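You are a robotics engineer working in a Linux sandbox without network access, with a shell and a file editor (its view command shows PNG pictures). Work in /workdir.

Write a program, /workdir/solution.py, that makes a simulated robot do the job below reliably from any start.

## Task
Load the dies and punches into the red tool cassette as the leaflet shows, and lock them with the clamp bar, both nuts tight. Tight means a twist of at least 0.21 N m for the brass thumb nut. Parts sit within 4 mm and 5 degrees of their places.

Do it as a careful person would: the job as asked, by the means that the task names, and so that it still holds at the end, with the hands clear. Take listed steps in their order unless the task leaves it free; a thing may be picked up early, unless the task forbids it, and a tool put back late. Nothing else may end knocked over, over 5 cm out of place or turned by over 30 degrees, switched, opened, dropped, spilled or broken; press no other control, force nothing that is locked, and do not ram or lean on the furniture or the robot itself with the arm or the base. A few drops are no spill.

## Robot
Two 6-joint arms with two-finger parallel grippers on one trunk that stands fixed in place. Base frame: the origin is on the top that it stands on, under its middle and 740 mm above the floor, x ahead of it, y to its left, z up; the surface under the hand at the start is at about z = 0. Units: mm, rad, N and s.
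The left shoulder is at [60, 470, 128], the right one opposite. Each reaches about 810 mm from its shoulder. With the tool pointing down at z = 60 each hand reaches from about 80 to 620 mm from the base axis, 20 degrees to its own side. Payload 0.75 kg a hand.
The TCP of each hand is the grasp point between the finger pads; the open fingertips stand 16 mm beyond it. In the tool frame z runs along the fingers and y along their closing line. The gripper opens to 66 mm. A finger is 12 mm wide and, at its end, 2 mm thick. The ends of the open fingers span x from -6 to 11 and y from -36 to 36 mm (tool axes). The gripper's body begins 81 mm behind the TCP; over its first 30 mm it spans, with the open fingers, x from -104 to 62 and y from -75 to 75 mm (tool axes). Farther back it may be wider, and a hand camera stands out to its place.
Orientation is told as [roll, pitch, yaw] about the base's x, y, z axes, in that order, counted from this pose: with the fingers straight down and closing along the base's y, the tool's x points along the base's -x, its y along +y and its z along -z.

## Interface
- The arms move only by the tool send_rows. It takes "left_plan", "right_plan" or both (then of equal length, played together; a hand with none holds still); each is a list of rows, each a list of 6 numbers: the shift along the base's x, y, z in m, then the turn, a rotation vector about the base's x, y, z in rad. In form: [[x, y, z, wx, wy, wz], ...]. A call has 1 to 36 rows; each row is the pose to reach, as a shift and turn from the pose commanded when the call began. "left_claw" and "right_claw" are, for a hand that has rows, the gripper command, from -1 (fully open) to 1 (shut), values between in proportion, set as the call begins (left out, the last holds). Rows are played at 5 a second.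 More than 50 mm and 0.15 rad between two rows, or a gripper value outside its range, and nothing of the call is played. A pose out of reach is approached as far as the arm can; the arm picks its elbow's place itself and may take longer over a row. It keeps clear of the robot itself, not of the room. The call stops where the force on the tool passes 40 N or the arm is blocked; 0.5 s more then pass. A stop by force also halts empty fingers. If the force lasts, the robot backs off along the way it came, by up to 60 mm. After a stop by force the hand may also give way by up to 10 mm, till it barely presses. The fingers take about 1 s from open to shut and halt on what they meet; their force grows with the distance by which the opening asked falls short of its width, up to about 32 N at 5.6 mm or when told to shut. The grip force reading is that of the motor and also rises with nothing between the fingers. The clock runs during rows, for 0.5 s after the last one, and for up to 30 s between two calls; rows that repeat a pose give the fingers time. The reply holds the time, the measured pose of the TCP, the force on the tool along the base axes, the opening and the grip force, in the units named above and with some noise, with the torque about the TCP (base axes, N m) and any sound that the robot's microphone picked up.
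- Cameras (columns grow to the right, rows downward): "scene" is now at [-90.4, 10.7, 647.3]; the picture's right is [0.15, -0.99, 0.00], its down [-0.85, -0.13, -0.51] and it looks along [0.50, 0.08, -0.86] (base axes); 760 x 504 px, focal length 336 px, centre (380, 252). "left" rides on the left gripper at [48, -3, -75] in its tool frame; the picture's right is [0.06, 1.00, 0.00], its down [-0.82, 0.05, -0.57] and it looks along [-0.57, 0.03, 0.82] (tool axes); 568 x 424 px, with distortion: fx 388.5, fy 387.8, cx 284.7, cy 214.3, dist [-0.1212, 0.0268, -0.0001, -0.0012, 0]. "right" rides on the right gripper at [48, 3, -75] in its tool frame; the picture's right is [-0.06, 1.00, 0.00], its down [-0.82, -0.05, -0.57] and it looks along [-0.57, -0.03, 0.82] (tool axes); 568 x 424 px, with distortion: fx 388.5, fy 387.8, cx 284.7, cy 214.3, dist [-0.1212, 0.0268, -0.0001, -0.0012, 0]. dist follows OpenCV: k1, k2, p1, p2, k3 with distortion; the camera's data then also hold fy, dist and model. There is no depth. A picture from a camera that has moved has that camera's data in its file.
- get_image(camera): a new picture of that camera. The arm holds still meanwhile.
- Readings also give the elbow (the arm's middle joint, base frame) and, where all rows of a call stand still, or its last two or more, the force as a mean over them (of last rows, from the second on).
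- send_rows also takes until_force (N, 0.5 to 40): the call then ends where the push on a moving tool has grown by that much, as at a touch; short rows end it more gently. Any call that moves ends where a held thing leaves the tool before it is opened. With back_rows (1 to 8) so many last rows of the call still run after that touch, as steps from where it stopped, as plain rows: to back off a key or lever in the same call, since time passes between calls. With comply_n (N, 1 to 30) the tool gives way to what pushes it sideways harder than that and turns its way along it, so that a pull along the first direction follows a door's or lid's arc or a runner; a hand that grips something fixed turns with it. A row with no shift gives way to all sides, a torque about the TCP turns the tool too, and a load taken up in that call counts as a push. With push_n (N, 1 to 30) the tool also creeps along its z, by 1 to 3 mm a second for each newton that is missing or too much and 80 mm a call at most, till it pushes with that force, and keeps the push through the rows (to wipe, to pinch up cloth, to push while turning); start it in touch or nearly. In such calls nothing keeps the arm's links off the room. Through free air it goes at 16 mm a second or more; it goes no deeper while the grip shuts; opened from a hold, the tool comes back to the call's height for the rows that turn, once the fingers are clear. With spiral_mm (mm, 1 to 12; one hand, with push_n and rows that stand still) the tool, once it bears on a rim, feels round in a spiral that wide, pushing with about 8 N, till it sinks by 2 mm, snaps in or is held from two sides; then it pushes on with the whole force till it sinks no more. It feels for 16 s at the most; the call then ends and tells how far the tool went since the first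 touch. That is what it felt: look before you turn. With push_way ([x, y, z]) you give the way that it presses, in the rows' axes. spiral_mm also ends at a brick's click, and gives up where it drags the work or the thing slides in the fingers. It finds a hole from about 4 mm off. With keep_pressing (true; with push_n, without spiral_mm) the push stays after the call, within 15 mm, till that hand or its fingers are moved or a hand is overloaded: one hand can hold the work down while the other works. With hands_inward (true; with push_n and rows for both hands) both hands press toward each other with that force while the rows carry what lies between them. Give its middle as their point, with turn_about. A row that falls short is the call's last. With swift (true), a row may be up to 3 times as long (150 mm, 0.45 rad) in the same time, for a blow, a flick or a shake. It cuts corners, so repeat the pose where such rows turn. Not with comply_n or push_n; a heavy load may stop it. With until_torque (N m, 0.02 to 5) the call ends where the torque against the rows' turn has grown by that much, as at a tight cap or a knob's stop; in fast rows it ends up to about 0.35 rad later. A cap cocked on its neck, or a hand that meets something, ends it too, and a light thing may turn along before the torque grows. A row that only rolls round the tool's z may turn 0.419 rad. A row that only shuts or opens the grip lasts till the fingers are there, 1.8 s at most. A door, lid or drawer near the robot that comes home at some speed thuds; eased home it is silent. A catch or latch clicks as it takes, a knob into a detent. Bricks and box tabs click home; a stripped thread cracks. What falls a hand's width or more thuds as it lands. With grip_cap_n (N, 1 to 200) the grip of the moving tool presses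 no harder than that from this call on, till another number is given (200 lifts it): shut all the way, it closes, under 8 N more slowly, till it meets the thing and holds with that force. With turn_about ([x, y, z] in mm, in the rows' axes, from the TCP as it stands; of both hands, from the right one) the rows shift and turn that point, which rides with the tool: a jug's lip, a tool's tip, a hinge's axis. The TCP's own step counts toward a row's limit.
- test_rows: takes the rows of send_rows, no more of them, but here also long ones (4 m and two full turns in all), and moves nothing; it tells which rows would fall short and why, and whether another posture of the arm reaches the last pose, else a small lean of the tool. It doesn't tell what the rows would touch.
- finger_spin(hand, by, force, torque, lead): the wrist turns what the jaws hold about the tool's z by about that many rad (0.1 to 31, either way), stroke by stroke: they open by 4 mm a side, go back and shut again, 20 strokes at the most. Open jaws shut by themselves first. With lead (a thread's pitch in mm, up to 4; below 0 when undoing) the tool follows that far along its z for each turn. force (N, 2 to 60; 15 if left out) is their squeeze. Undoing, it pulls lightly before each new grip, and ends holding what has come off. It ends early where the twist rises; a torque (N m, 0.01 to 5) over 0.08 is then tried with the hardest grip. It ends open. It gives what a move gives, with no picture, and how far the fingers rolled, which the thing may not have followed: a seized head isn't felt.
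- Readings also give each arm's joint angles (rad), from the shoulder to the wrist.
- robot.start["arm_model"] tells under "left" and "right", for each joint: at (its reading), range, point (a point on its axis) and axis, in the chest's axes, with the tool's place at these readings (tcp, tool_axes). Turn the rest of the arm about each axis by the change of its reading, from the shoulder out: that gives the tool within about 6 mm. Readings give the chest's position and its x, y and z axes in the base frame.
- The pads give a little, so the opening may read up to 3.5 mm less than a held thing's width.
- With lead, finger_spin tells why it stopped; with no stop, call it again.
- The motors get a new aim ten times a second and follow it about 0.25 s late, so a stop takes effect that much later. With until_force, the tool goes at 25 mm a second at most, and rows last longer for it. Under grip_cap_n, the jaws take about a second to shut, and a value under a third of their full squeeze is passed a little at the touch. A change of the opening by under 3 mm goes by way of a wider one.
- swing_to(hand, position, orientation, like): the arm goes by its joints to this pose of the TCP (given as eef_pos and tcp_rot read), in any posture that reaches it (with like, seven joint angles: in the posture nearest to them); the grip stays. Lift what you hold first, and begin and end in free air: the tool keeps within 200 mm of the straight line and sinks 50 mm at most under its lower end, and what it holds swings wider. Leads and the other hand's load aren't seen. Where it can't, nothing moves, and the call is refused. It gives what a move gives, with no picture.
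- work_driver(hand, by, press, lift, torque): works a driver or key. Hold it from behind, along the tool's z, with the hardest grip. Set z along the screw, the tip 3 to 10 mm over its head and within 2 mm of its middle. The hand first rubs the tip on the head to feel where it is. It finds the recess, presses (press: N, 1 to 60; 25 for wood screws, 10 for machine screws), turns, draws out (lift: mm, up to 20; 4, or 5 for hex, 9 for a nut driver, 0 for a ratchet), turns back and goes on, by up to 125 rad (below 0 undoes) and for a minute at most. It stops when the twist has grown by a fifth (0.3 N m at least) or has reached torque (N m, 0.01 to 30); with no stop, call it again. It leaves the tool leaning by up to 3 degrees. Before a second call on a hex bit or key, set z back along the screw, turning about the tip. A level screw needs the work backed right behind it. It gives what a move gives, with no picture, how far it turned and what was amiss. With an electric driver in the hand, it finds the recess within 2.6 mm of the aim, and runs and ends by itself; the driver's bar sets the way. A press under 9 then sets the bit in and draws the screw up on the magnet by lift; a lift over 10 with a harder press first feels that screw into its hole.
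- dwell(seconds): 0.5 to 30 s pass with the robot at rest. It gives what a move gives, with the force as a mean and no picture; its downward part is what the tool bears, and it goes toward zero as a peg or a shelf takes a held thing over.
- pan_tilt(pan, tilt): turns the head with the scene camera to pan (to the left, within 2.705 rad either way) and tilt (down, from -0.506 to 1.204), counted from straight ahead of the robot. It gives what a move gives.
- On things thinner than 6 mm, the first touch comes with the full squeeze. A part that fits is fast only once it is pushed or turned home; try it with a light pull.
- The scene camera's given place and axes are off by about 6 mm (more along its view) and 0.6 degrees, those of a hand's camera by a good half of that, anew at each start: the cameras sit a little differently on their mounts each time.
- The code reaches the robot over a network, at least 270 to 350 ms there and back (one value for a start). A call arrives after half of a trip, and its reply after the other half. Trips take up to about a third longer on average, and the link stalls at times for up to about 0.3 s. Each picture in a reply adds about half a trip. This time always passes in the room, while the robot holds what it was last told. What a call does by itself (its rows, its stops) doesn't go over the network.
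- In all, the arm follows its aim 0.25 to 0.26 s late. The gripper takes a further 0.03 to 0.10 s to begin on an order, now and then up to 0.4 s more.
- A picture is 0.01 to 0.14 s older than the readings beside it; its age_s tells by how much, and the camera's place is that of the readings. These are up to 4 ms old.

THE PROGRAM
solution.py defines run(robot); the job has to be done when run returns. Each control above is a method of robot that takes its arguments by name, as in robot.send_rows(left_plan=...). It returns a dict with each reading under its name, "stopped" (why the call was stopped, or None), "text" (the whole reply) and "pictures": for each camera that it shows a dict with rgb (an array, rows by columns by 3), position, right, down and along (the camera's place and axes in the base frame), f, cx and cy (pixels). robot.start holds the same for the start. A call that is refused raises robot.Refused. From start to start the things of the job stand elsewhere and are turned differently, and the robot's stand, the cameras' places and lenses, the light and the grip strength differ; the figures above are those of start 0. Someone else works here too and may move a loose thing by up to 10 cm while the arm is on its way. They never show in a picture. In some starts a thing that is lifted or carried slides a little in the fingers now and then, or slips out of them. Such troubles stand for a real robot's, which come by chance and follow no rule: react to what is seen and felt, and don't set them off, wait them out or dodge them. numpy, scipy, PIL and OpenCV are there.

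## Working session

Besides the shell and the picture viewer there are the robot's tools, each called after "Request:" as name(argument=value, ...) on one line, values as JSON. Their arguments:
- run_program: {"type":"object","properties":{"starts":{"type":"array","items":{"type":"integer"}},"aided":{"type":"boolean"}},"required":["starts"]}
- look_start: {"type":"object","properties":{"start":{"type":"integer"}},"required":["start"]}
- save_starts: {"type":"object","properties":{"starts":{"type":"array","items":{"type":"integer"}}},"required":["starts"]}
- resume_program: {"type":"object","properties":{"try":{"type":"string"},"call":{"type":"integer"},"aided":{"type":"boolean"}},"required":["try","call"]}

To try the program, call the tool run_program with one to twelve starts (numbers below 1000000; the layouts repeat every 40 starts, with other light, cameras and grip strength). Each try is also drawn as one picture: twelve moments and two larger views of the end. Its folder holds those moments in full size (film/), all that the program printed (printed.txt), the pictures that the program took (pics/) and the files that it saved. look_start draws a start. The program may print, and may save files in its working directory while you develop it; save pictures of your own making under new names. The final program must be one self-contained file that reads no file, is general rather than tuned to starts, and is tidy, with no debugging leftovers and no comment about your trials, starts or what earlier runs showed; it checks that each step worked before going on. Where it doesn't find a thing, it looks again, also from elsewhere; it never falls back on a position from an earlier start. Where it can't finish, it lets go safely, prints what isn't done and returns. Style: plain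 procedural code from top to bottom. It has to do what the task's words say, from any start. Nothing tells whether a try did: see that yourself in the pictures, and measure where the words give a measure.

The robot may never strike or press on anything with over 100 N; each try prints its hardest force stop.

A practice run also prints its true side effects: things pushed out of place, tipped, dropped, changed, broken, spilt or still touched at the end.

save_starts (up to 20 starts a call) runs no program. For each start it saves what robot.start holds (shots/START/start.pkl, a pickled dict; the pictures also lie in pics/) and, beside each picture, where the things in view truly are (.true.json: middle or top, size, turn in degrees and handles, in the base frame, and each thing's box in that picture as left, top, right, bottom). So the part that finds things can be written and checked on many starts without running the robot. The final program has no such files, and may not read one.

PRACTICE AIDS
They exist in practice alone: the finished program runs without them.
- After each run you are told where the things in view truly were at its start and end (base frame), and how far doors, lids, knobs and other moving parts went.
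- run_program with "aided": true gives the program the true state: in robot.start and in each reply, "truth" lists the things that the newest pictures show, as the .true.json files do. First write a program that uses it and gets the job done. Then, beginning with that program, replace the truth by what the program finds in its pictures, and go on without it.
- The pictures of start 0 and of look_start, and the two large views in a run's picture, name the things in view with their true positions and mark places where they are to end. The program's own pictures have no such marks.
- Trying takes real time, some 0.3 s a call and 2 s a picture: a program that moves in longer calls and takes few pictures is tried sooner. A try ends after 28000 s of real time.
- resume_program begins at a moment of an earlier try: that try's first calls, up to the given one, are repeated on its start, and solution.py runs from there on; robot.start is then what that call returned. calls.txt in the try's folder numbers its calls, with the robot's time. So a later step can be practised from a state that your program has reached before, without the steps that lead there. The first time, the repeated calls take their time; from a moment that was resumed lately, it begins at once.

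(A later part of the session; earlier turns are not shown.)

View /tmp/o2.png

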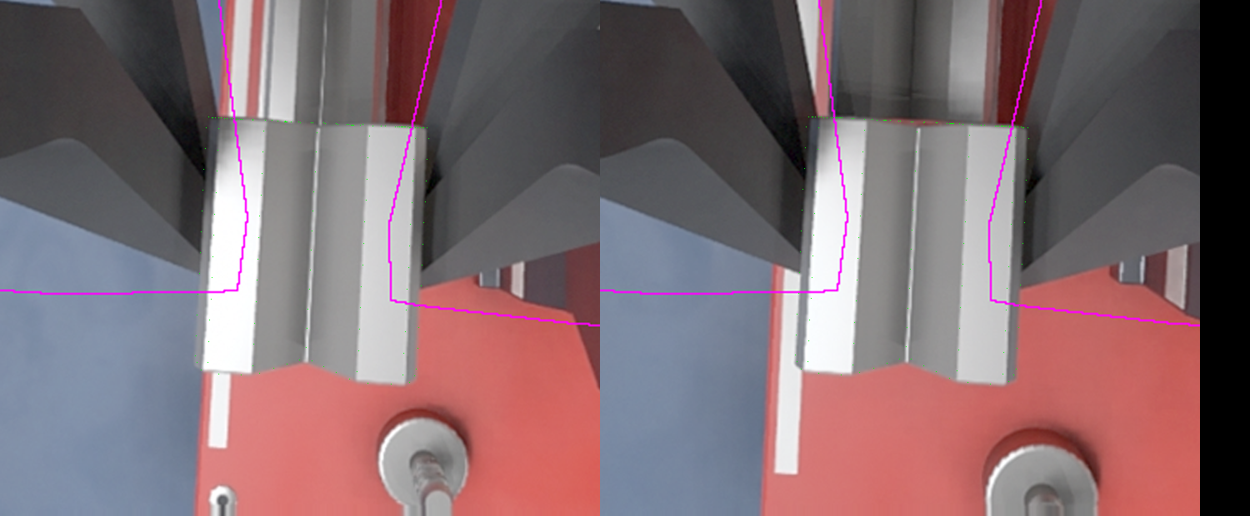

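View /tmp/o.png

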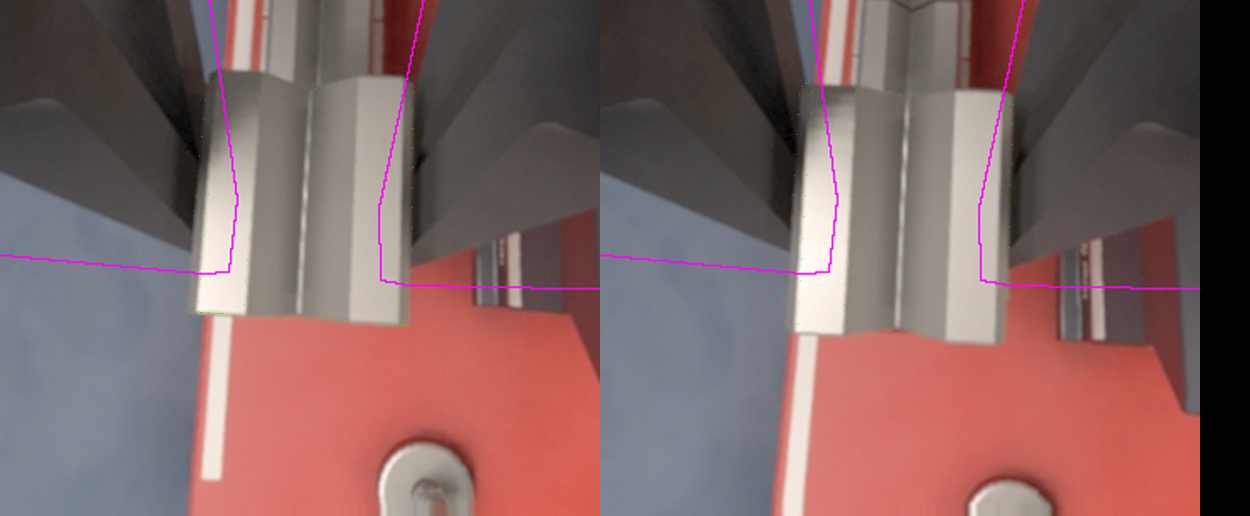

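```bash
cd /workdir; cat build.sh; wc -l src/*.py main.py; cat solution.py; cat sol_dev.py
```

```text
#!/bin/bash
cd /workdir; cat src/s[0-9].py > main.py
   291 src/s1.py
   201 src/s2.py
   323 src/s3.py
   152 src/s4.py
   244 src/s5.py
   176 src/s6.py
   184 src/s7.py
   239 src/s8.py
   191 src/s9.py
  2001 main.py
  4002 total
import sys; sys.path.insert(0,'/workdir')
import devrun
def run(robot): devrun.run(robot,limit=1500,drops=0.2)
import sys; sys.path.insert(0,'/workdir')
import devrun
def run(robot): devrun.run(robot)
```

```bash
cd /workdir; cat src/s1.py src/s2.py
```

```text
"""Loads the dies and punches into the red cassette as the leaflet shows and locks them with the clamp bar.

Poses are 4 x 4 matrices in the base frame (mm, rad).  The program fits edge models of the things to its
pictures, calibrates each arm and hand camera on the fixtures, plans every grasp against what it has seen,
and looks at the result of each step before it goes on.
"""
from contextlib import suppress
from itertools import product

import cv2
import numpy as np
from numpy.lib.stride_tricks import sliding_window_view
from scipy.spatial import ConvexHull
from scipy.spatial.transform import Rotation

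X, Y, Z = 0, 1, 2


class Setback(Exception):
    """A step did not go as planned."""


# ---------------------------------------------------------------------------------------------- frames

def shift(x=0.0, y=0.0, z=0.0):
    T = np.zeros(np.broadcast(x, y, z).shape + (4, 4)) + np.eye(4)
    T[..., X, 3], T[..., Y, 3], T[..., Z, 3] = x, y, z
    return T


def turn(axis, angle):
    i, j = (axis + 1) % 3, (axis + 2) % 3
    T = np.zeros(np.shape(angle) + (4, 4)) + np.eye(4)
    T[..., i, i] = T[..., j, j] = np.cos(angle)
    T[..., j, i] = np.sin(angle)
    T[..., i, j] = -T[..., j, i]
    return T


def frame(R, p):
    T = np.eye(4)
    T[:3, :3], T[:3, 3] = R, p
    return T


def twist(x):
    """The pose given by a shift and a rotation vector."""
    return frame(cv2.Rodrigues(np.array(x[3:], float))[0], x[:3])


def change(A, B):
    """Shift and rotation vector, along the outer axes, that lead from pose A to pose B."""
    return np.r_[B[:3, 3] - A[:3, 3], Rotation.from_matrix(B[:3, :3] @ A[:3, :3].T).as_rotvec()]


def changed(A, x):
    return frame(twist(x)[:3, :3] @ A[:3, :3], A[:3, 3] + x[:3])


def inv(T):
    return np.linalg.inv(T)


def put(T, points):
    return points @ np.swapaxes(T[..., :3, :3], -1, -2) + (T[..., None, :3, 3] if T.ndim > 2 else T[:3, 3])


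def norm(v):
    return np.sqrt((np.asarray(v) ** 2).sum(-1))


def pointing(yaw, pitch):
    """Tool turn with the fingers down, or leaning by `pitch` toward the heading `yaw`."""
    return turn(Z, yaw) @ turn(Y, np.pi - pitch)


# ------------------------------------------------------------------------------------------------ arms

LOWEST = np.array([-2.9, -1.6, 0.5, -2.9, 0.3, -2.98])
HIGHEST = np.array([2.9, 1.17, 2.8, 2.9, 2.12, 2.98])
UPPER_ARM, UPPER_ARM_BEND = np.hypot(59.55, 300), np.arctan2(59.55, 300)
JOINT_AXES = [Z, Y, Y, Z, Y, Z]
WIDE, STRONGEST = 66.0, 1.28
STICKING, LEARNING = 0.001, 0.3


def shoulder_at(side):
    return shift(60, 470 * side, 128)


def camera_mount(side):
    return turn(Z, -0.0602 * side) @ shift(48.3, 0, -74.4) @ turn(Y, -0.613) @ turn(Z, -np.pi / 2)


def new_arm(robot, name, side):
    """The state of one arm; `offsets`, `base` and `mount` are what the calibration corrects."""
    arm = dict(robot=robot, name=name, side=side, offsets=np.zeros(6), base=shoulder_at(side),
               mount=camera_mount(side), way=np.zeros(6), extra=np.zeros(6), held=None, failures=[], overlap=1.5)
    take_readings(arm, robot.start)
    arm['sent'] = arm['read']
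    return arm


def joint_frames(base, q):
    a = np.moveaxis(q, -1, 0)
    waist = base @ turn(Z, a[0])
    shoulder = waist @ turn(Y, a[1])
    elbow = shoulder @ shift(59.55, 0, 300) @ turn(Y, a[2])
    roll = elbow @ shift(z=300) @ turn(Z, a[3])
    wrist = roll @ turn(Y, a[4])
    return waist, shoulder, elbow, roll, wrist, wrist @ turn(Z, a[5]) @ shift(z=200)


def tool_at(arm, q):
    return joint_frames(arm['base'], q)[-1]


def joints_for(base, T):
    """Joint angles (elbow up) for tool poses; NaN where the arm is too short."""
    T = inv(base) @ T
    x, y, z = np.moveaxis(T[..., :3, 3] - 200 * T[..., :3, Z], -1, 0)
    with np.errstate(invalid='ignore'):
        bend = np.arccos((x * x + y * y + z * z - UPPER_ARM ** 2 - 300 ** 2) / (600 * UPPER_ARM))
    waist, elbow = np.arctan2(y, x), bend + UPPER_ARM_BEND
    shoulder = (np.arctan2(np.hypot(x, y), z) - UPPER_ARM_BEND
                - np.arctan2(300 * np.sin(bend), UPPER_ARM + 300 * np.cos(bend)))
    W = turn(Y, -shoulder - elbow) @ turn(Z, -waist) @ T
    return np.stack([waist, shoulder, elbow, np.arctan2(W[..., 1, 2], W[..., 0, 2]),
                     np.arccos(np.clip(W[..., 2, 2], -1, 1)), np.arctan2(W[..., 2, 1], -W[..., 2, 0])], -1)


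def payload(arm):
    return arm['held']['shape']['mass'] if arm['held'] else 0


def shoulder_load(arm, q):
    """The moment of the arm and its load about the shoulder, in kg m."""
    slope = q[..., 1] + q[..., 2]
    elbow = UPPER_ARM * np.sin(q[..., 1] + UPPER_ARM_BEND)
    wrist = elbow + 300 * np.sin(slope)
    lean = np.sin(slope) * np.cos(q[..., 4]) + np.cos(slope) * np.sin(q[..., 4]) * np.cos(q[..., 3])
    return (elbow + 1.35 * wrist + 68 * lean + payload(arm) * (wrist + 220 * lean)) / 1000


def joint_margin(arm, q):
    """The angle left to the nearest limit, to the hand folding back on the forearm, to an elbow so straight
    that its friction reads as a push on the tool, or to a reach at which the shoulder cannot lift."""
    read = q - arm['offsets']
    limits = np.minimum(read - LOWEST, HIGHEST - read).min(-1)
    folding = np.maximum(1.8 - q[..., 4], 2.2 - np.abs(q[..., 5]))
    stretching = q[..., 2] - 0.8 - 0.35 * payload(arm)
    lifting = 2 * (STRONGEST - shoulder_load(arm, q))
    return np.nan_to_num(np.min([limits, folding, stretching, lifting], 0), nan=-1)


def take_readings(arm, reply):
    name = arm['name']
    T = frame(Rotation.from_euler('xyz', reply[name + '_tcp_rot']).as_matrix(), reply[name + '_eef_pos'])
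    arm['read'] = joints_for(shoulder_at(arm['side']), T @ pointing(0, 0))
    arm['opening'], arm['twist'] = reply[name + '_opening'], reply[name + '_ft_torque'][Z]


def posture(arm):
    return arm['read'] + arm['offsets']


def tool(arm):
    return tool_at(arm, posture(arm))


def lag(arm, q):
    """By how much each joint sags behind its command, and by how much friction holds it back."""
    frames = joint_frames(arm['base'], q)

    def moment(mass, place, joints):
        return mass / 1000 * np.array([np.cross(place - F[:3, 3], [0, 0, -1]) @ F[:3, axis] * (j < joints)
                                       for j, (F, axis) in enumerate(zip(frames, JOINT_AXES))])

    own = (moment(0.8, put(frames[1], np.array([42., 0, 210])), 2)
           + moment(0.9, put(frames[2], np.array([0., 0, 150])), 3)
           + moment(0.9, put(frames[5], np.array([-10., 0, -125])), 5))
    load = moment(payload(arm), put(frames[5], np.array([0., 0, 20])), 5)
    sag = [0, 2.6, 6.3, 0, 0, 0] + own * [0, 24.7, 0, 127, 47, 0] + load * [0, 50, 31, 130, 58, 0]
    friction = [2.9, 8.6, 7.3, 2.1, 3.8, 2.6] + np.abs(own * 11.4 + load * 19) * [0, 1, 0, 0, 0, 0]
    return sag / 1000, friction / 1000


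def send(arm, commands, **options):
    """Plays joint commands as rows; a stop or a row that falls short is a setback."""
    name, steps = arm['name'], []
    for before, after in zip([arm['sent'], *commands], commands):
        way = change(tool_at(arm, before), tool_at(arm, after))
        largest_turn = 0.13 if np.abs(after - before)[:5].max() > 1e-7 else 0.35
        count = int(max(norm(way[:3]) / 44, norm(way[3:]) / largest_turn, np.abs(after - before).max() / 0.35)) + 1
        steps += list(np.linspace(before, after, count + 1)[1:])
    for part in np.array_split(np.array(steps), (len(steps) + 35) // 36):
        start = joint_frames(np.eye(4), arm['sent'])[-1]
        rows = [(change(start, T) / [1000, 1000, 1000, 1, 1, 1]).tolist() for T in joint_frames(np.eye(4), part)[-1]]
        reply = arm['robot'].send_rows(**{name + '_plan': rows}, **options)
        take_readings(arm, reply)
        arm['sent'] = arm['read'] if reply['stopped'] else part[-1]
        if reply['stopped']:
            raise Setback(reply['stopped'])
        if 'out of reach' in reply['text']:
            swing(arm, posture(arm))
            raise Setback('the %s arm fell short' % name)
    return reply


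def follow(arm, path, learn=True):
    """Moves through joint angles.  The commands lead a moving joint by its friction and let the others stick.
    In free air (`learn`) the error left over corrects the next commands."""
    commands, rest = [], posture(arm)
    for q in path:
        moving = np.abs(q - rest) > STICKING
        arm['way'] = np.where(moving, np.sign(q - rest), arm['way'])
        rest = np.clip(rest, q - STICKING, q + STICKING)
        sag, friction = lag(arm, q)
        lead = arm['way'] * np.where(moving, friction, (friction - 0.005).clip(0))
        commands.append(q - arm['offsets'] - sag + lead + arm['extra'])
    reply = send(arm, np.array(commands + commands[-1:]))
    if learn:
        error = np.where(moving, path[-1], rest) - posture(arm)
        arm['extra'] = np.clip(arm['extra'] + LEARNING * error.clip(-0.02, 0.02), -0.04, 0.04)
    return reply


def line(arm, start, goal, step):
    """Joint angles along the straight way between two tool poses, `step` mm apart at the most."""
    way = change(start, goal)
    count = int(max(norm(way[:3]) / step, norm(way[3:]) / 0.07)) + 1
    return joints_for(arm['base'], np.array([changed(start, way * (i + 1) / count) for i in range(count)]))


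def passable(arm, path):
    """Whether a path has no jump in it, and comes no nearer to the joints' limits than it may or than it begins."""
    margins = joint_margin(arm, path)
    return margins.min() > min(margins[0], 0) - 0.06 and np.abs(np.diff(path, axis=0)).max() < 0.4


def glide(arm, goal, step=10, learn=True):
    path = line(arm, tool(arm), goal, step)
    if not passable(arm, np.r_[[posture(arm)], path]):
        raise Setback('the %s arm cannot follow a straight way' % arm['name'])
    follow(arm, path, learn)


def miss(arm, goal):
    """How far the fingertips, or the foot of the held part, lie from where they would be at the goal."""
    return (tool(arm) - goal)[:3] @ (arm['held']['grip'][:, 3] if arm['held'] else [0, 0, 16, 1])


def settle(arm, goal, within=0.7):
    for _ in range(3):
        if norm(miss(arm, goal) * [1, 1, 0.5]) > within:
            glide(arm, goal)


def feel_along(arm, aims, way):
    """Goes from aim to aim in the direction `way`; False as soon as something holds the tool back."""
    for aim in aims:
        extra = arm['extra']
        for _ in range(2):
            glide(arm, aim, 4.5)
            if miss(arm, aim) @ way > -3:
                break
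        else:
            arm['extra'] = extra
            return False
    return True


def grip(arm, opening, force=200):
    """Sets the opening; at 0 the fingers shut on what lies between them."""
    options = {arm['name'] + '_claw': float(np.clip(1 - opening / 33, -1, 1)), 'grip_cap_n': force}
    send(arm, arm['sent'][None], **options)


def swing(arm, q):
    """Goes to a posture with the robot's own planner, after which the commanded pose is known for sure."""
    read = q - arm['offsets'] - lag(arm, q)[0]
    T = joint_frames(shoulder_at(arm['side']), read)[-1]
    rot = Rotation.from_matrix((T @ inv(pointing(0, 0)))[:3, :3]).as_euler('xyz')
    like = np.insert(read * np.where(np.array(JOINT_AXES) == Z, -arm['side'], 1), 2, 0)
    reply = arm['robot'].swing_to(hand=arm['name'], position=T[:3, 3].tolist(), orientation=rot.tolist(),
                                  like=like.tolist())
    take_readings(arm, reply)
    arm['sent'] = arm['read'] if reply['stopped'] else read
    arm['extra'] = np.zeros(6)


# ---------------------------------------------------------------------------------------------- shapes

CASSETTE_TOP, RACK_TOP, SEAT, SLOT_X, SLOT_END, STUD_Y, STUD_TOP = 23.6, 19.3, 9.7, 31.9, 70.8, 118.0, 51.6
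BAR_SEAT, NUT_ON_STUD, NUT_SEAT = 31.5, 47.6, 40.1
COLOURS = ['red', 'orange', 'yellow', 'green', 'blue', 'white']
OUTLINE = 8
SHAPES = {}


def box(x0, x1, y0, y1, z0, z1):
    return np.array([(x, y, z) for z in (z0, z1) for x, y in ((x0, y0), (x1, y0), (x1, y1), (x0, y1))], float)


def rim(x, y, z, radius, corners=24):
    a = np.arange(corners) * 2 * np.pi / corners
    return np.c_[x + radius * np.cos(a), y + radius * np.sin(a), np.full(corners, z)]


def cylinder(x, y, z0, z1, radius):
    return np.r_[rim(x, y, z0, radius, 12), rim(x, y, z1, radius, 12)]


def loop(points):
    return [(a, b, np.zeros(3)) for a, b in zip(points, np.roll(points, -1, 0))]


def prism_edges(corners):
    low, high = np.split(np.array(corners, float), 2)
    return loop(low) + loop(high) + [(a, b, np.zeros(3)) for a, b in zip(low, high)]


def round_edges(x, y, z0, z1, radius):
    """The upper rim of a cylinder, and lines on its side that count only where they are its outline."""
    return loop(rim(x, y, z1, radius)) + [(a, a + [0, 0, z1 - z0], n)
                                          for a, n in zip(rim(x, y, z0, radius), rim(0, 0, 0, 1))]


def hull_shape(solids):
    """A shape made of convex solids, each given by its corners."""
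    planes = [np.unique(ConvexHull(s).equations.round(4), axis=0) for s in solids]
    corners = np.concatenate(solids)
    centre = (corners.min(0) + corners.max(0)) / 2
    return dict(planes=np.array([np.resize(p, (max(map(len, planes)), 4)) for p in planes], np.float32),
                solids=solids, corners=corners, centre=centre, radius=norm(corners - centre).max(),
                half=corners.max(0) - centre)


def skin_points(solids, spacing):
    """Points all over the surfaces of convex solids, corners first, about `spacing` apart."""
    steps = np.linspace(0, 1, 25)
    shares = np.array([(a, b, 1 - a - b) for a in steps for b in steps if a + b < 1.001])
    points = np.concatenate(solids + [(shares @ solid[ConvexHull(solid).simplices]).reshape(-1, 3) for solid in solids])
    chosen, gaps, corners = [], np.full(len(points), np.inf), sum(map(len, solids))
    while gaps.max() > spacing or gaps[:corners].max() > spacing / 3:
        chosen.append(gaps[:corners].argmax() if gaps[:corners].max() > spacing / 3 else gaps.argmax())
        gaps = np.minimum(gaps, norm(points - points[chosen[-1]]))
    return points[chosen]


def make_shape(solids, edges, colour=None, band=None, spacing=2.5):
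    """Adds sample points on the edges and faces; the colour covers all faces, or the sides within the band."""
    shape, random = hull_shape(solids), np.random.default_rng(0)
    samples = []
    for a, b, normal in edges:
        count = max(int(round(norm(b - a) / spacing)), 1)
        samples += [np.r_[a + (b - a) * (i + 0.5) / count, (b - a) / count, normal, -1] for i in range(count)]
    for solid in solids:
        hull = ConvexHull(solid)
        a, b, c = solid[hull.simplices].transpose(1, 0, 2)
        area = norm(np.cross(b - a, c - a)) / 2
        count = int(area.sum() / (3 * spacing ** 2))
        for i in np.searchsorted(np.cumsum(area) / area.sum(), (np.arange(count) + 0.5) / count):
            p, normal = random.dirichlet([1, 1, 1]) @ [a[i], b[i], c[i]], hull.equations[i, :3]
            painted = colour and (band is None or band[0] + 1 < p[Z] < band[1] - 1 and abs(normal[Y]) > 0.9)
            if distance_to(shape, p[None] + 0.1 * normal)[0] > 0:
                samples.append(np.r_[p, 0, 0, 0, normal, OUTLINE + 1 + COLOURS.index(colour) if painted else OUTLINE])
    samples = np.array(samples)
    shape.update(points=samples[:, :3], along=samples[:, 3:6], normals=samples[:, 6:9],
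                 clue=samples[:, 9].astype(int), spacing=spacing, colour=colour)
    return shape


def distance_to(shape, points):
    planes = shape['planes']
    return (planes[..., :3] @ points.T.astype(np.float32) + planes[..., 3:]).max(1).min(0)


def hidden_by(shape, points, eye, skin=0.25):
    """Which points the shape covers as seen from the eye, all in the shape's frame."""
    planes = shape['planes']
    near = planes[..., :3] @ points.T.astype(np.float32) + planes[..., 3:] + skin
    far = (planes[..., :3] @ eye.astype(np.float32) + planes[..., 3])[..., None] + skin
    with np.errstate(divide='ignore', invalid='ignore'):
        crossing = near / (near - far)
    enters = np.where(near > 0, np.where(far > 0, 9, crossing), 0).max(1)
    leaves = np.where((near <= 0) & (far > 0), crossing, 1).min(1)
    return (enters < leaves).any(0)


def tool_shape(family, length, colour, ear=0.0):
    """A die or punch: x along its length, y across its profile, z up from the bottom of its tang."""
    half = length / 2 - 0.25

    def both_sides(profile):
        return profile + [(-y, z) for y, z in profile[::-1] if y > 0]

    def prism(profile):
        return np.array([(x, y, z) for x in (-half, half) for y, z in profile])

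    tang, flange = [(5.05, 0), (6.45, 1.4), (6.45, 13.9)], [(17.85, 13.9), (17.85, 21.8)]
    solids = [prism(both_sides(tang)), prism(both_sides(flange)), box(-half, half, -5, 5, 5, 50)]
    if family == 'die':
        body = [(13, 21.8), (13, 57), (11.2, 58.8), (6, 58.8), (0, 51.9)]
        solids += [prism(body + [(0, 21.8)]) * [1, side, 1] for side in (1, -1)]
    else:
        body = [(13, 21.8), (13, 43.1), (6.9, 53.7), (6.9, 73.65), (0.9, 80.5)]
        solids += [prism(both_sides(body[:3])), prism(both_sides(body[2:]))]
    back, front = np.split(prism(both_sides(tang + flange + body)), 2)
    front[front[:, Z] > 70, X] += ear
    edges = loop(back) + [(a, b, np.zeros(3)) for a, b in zip(back, front)]
    if ear:
        slope = np.array([(half, 6.9, 57.9), (half + ear, 6.9, 71.4)])
        front = np.r_[front[:8], slope, front[8:12], slope[::-1] * [1, -1, 1], front[12:]]
        solids.append(np.r_[front[8:16], front[8:16] * [0, 1, 1]])
    edges += loop(front) + [(np.array([-half, y, z]), np.array([half, y, z]), np.zeros(3))
                            for y in (-13, 13) for z in (34.8, 43)[:2 if family == 'die' else 1]]
    shape = make_shape(solids, edges, colour, (34.8, 43))
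    shape.update(family=family, length=2 * half, ear=ear, mass=length * (0.011 if family == 'die' else 0.0125),
                 weight_at=np.array([0, 0, 31.0 if family == 'die' else 36.0]))
    lying = turn(X, np.radians(98 if family == 'die' else 102))
    shape['rests'] = [np.eye(4), lying, turn(Y, -np.pi / 2)] + ([inv(lying), turn(Y, 1.34)] if ear else [])
    return shape


def build_shapes():
    for length, colour in ((40, 'green'), (20, 'red'), (50, 'blue'), (30, 'yellow')):
        SHAPES[colour + ' die'] = tool_shape('die', length, colour)
    for length, colour in ((35, 'orange'), (25, 'blue')):
        SHAPES[colour + ' punch'] = tool_shape('punch', length, colour)
    SHAPES['ear punch'] = tool_shape('punch', 40, None, ear=11.75)

    solids = [box(-135, 135, -17.55, 17.55, 0, 7.5), box(-44.2, 44.2, -7.65, 7.65, 79.3, 92)]
    edges = prism_edges(solids[0]) + prism_edges(solids[1])
    for side in (-1, 1):
        solids.append(cylinder(34 * side, 0, 7.5, 79.3, 4.9))
        edges += loop(rim(STUD_Y * side, 0, 7.5, 4.7, 12)) + round_edges(34 * side, 0, 7.5, 79.3, 4.9)[24:]
    SHAPES['clamp bar'] = dict(make_shape(solids, edges, 'yellow', spacing=4), family='bar', mass=0.35,
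                               weight_at=np.array([0, 0, 20.0]), rests=[np.eye(4), turn(X, np.radians(96))])

    edges = (round_edges(0, 0, 5.75, 16.7, 14.85) + round_edges(0, 0, 0, 5.75, 8.9) + loop(rim(0, 0, 5.75, 14.85))
             + loop(rim(0, 0, 0, 8.9)) + loop(rim(0, 0, 16.7, 5.05, 12)))
    solids = [cylinder(0, 0, 5.75, 16.7, 14.85), cylinder(0, 0, 0, 5.75, 8.9)]
    SHAPES['nut'] = dict(make_shape(solids, edges, 'yellow'), family='nut', mass=0.06,
                         weight_at=np.array([0, 0, 10.0]), rests=[np.eye(4), turn(X, np.pi), turn(Y, np.pi / 2)])

    top = CASSETTE_TOP
    solids = [box(-40, 40, -SLOT_END, SLOT_END, 0, SEAT), box(6.9 - SLOT_X, SLOT_X - 6.9, -SLOT_END, SLOT_END, 0, top)]
    edges = prism_edges(box(-61.7, 61.7, -141.75, 141.75, 0, top)) + loop(box(-59.15, -54, -119.8, 119.8, top, top)[:4])
    for side in (-1, 1):
        y = STUD_Y * side
        solids += [box(SLOT_X + 6.9, 61.7, -SLOT_END, SLOT_END, 0, top) * [side, 1, 1],
                   box(-61.7, 61.7, SLOT_END, 141.75, 0, top) * [1, side, 1],
                   cylinder(0, y, top, BAR_SEAT, 11.9), cylinder(0, y, top, STUD_TOP, 4)]
        edges += loop(box(SLOT_X * side - 6.9, SLOT_X * side + 6.9, -SLOT_END, SLOT_END, top, top)[:4])
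        edges += round_edges(0, y, top, BAR_SEAT, 11.9) + round_edges(0, y, BAR_SEAT, STUD_TOP, 4)
    SHAPES['cassette'] = dict(make_shape(solids, edges, 'red', spacing=5), top=top)

    solids = [box(-71.85, 71.85, -87.85, 87.85, 0, RACK_TOP)]
    edges = prism_edges(solids[0])
    for x, y in ((-45, -45), (-45, 45), (45, -45), (45, 45)):
        edges += loop(box(x - 7.6, x + 7.6, y - 28, y + 28, RACK_TOP, RACK_TOP)[:4])
    SHAPES['rack'] = dict(make_shape(solids, edges, 'white', spacing=5), top=RACK_TOP)

    for side in (-1, 1):
        cover = np.array([(-4, -1, 17.5), (9, -1, 17.5), (-4, 3, 17.5), (9.5, 3, 17.5), (-33, 5, -58), (-33, 28, -58),
                          (19, 17, -15), (19, 2, -15), (31, 26, -38), (31, 4, -38), (31, 6, -58), (31, 28, -58)])
        SHAPES['finger cover', side] = hull_shape([cover * [1, side, 1]])
    tip = np.r_[box(-2.5, 7.8, 0, 2, 16.2, 16.2)[:4], box(-14, 14.2, 3, 15, -15, -15)[:4], box(-20, 17, 4.5, 20, -28, -28)[:4]]
    SHAPES['finger skin'] = np.r_[skin_points([tip], 4.5), skin_points([box(-28, 32, 5, 25, -72, -28)], 10)]
    SHAPES['hand'] = hull_shape([box(-22, 22, -75, 75, -100, -72), box(22, 62, -12, 12, -100, -70),
                                 box(-120, -22, -37, 37, -145, -94), box(-45, 45, -45, 45, -230, -81)])
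    SHAPES['hand skin'] = skin_points(SHAPES['hand']['solids'], 20)
    SHAPES['upper arm'] = hull_shape([box(-28, 28, -55, 55, -30, 60), box(-22, 22, -35, 35, 0, 325),
                                      box(0, 85, -55, 55, 270, 330)])
    SHAPES['forearm'] = hull_shape([box(-35, 35, -50, 50, -30, 330)])
    SHAPES['unknown'] = hull_shape([cylinder(0, 0, 0, 100, 45)])
    SHAPES['unseen'] = hull_shape([box(-300, 900, -800, 800, 0, 100)])
    SHAPES['pole'] = hull_shape([np.r_[rim(0, 0, 0, 56, 12), rim(0, 0, 55, 48, 12)], cylinder(0, 0, 0, 105, 38),
                                 np.r_[rim(0, 0, 80, 23, 12), rim(-130, 0, 600, 23, 12)]])
    SHAPES['arm base'] = hull_shape([cylinder(0, 0, 0, 7, 118), cylinder(0, 0, 0, 95, 74), cylinder(0, 0, 0, 155, 60),
                                     box(-195, 0, -55, 55, 0, 70)])


def new_thing(kind, T):
    return dict(kind=kind, shape=SHAPES[kind], T=T)


def centre_of(thing):
    return put(thing['T'], thing['shape']['centre'])
```

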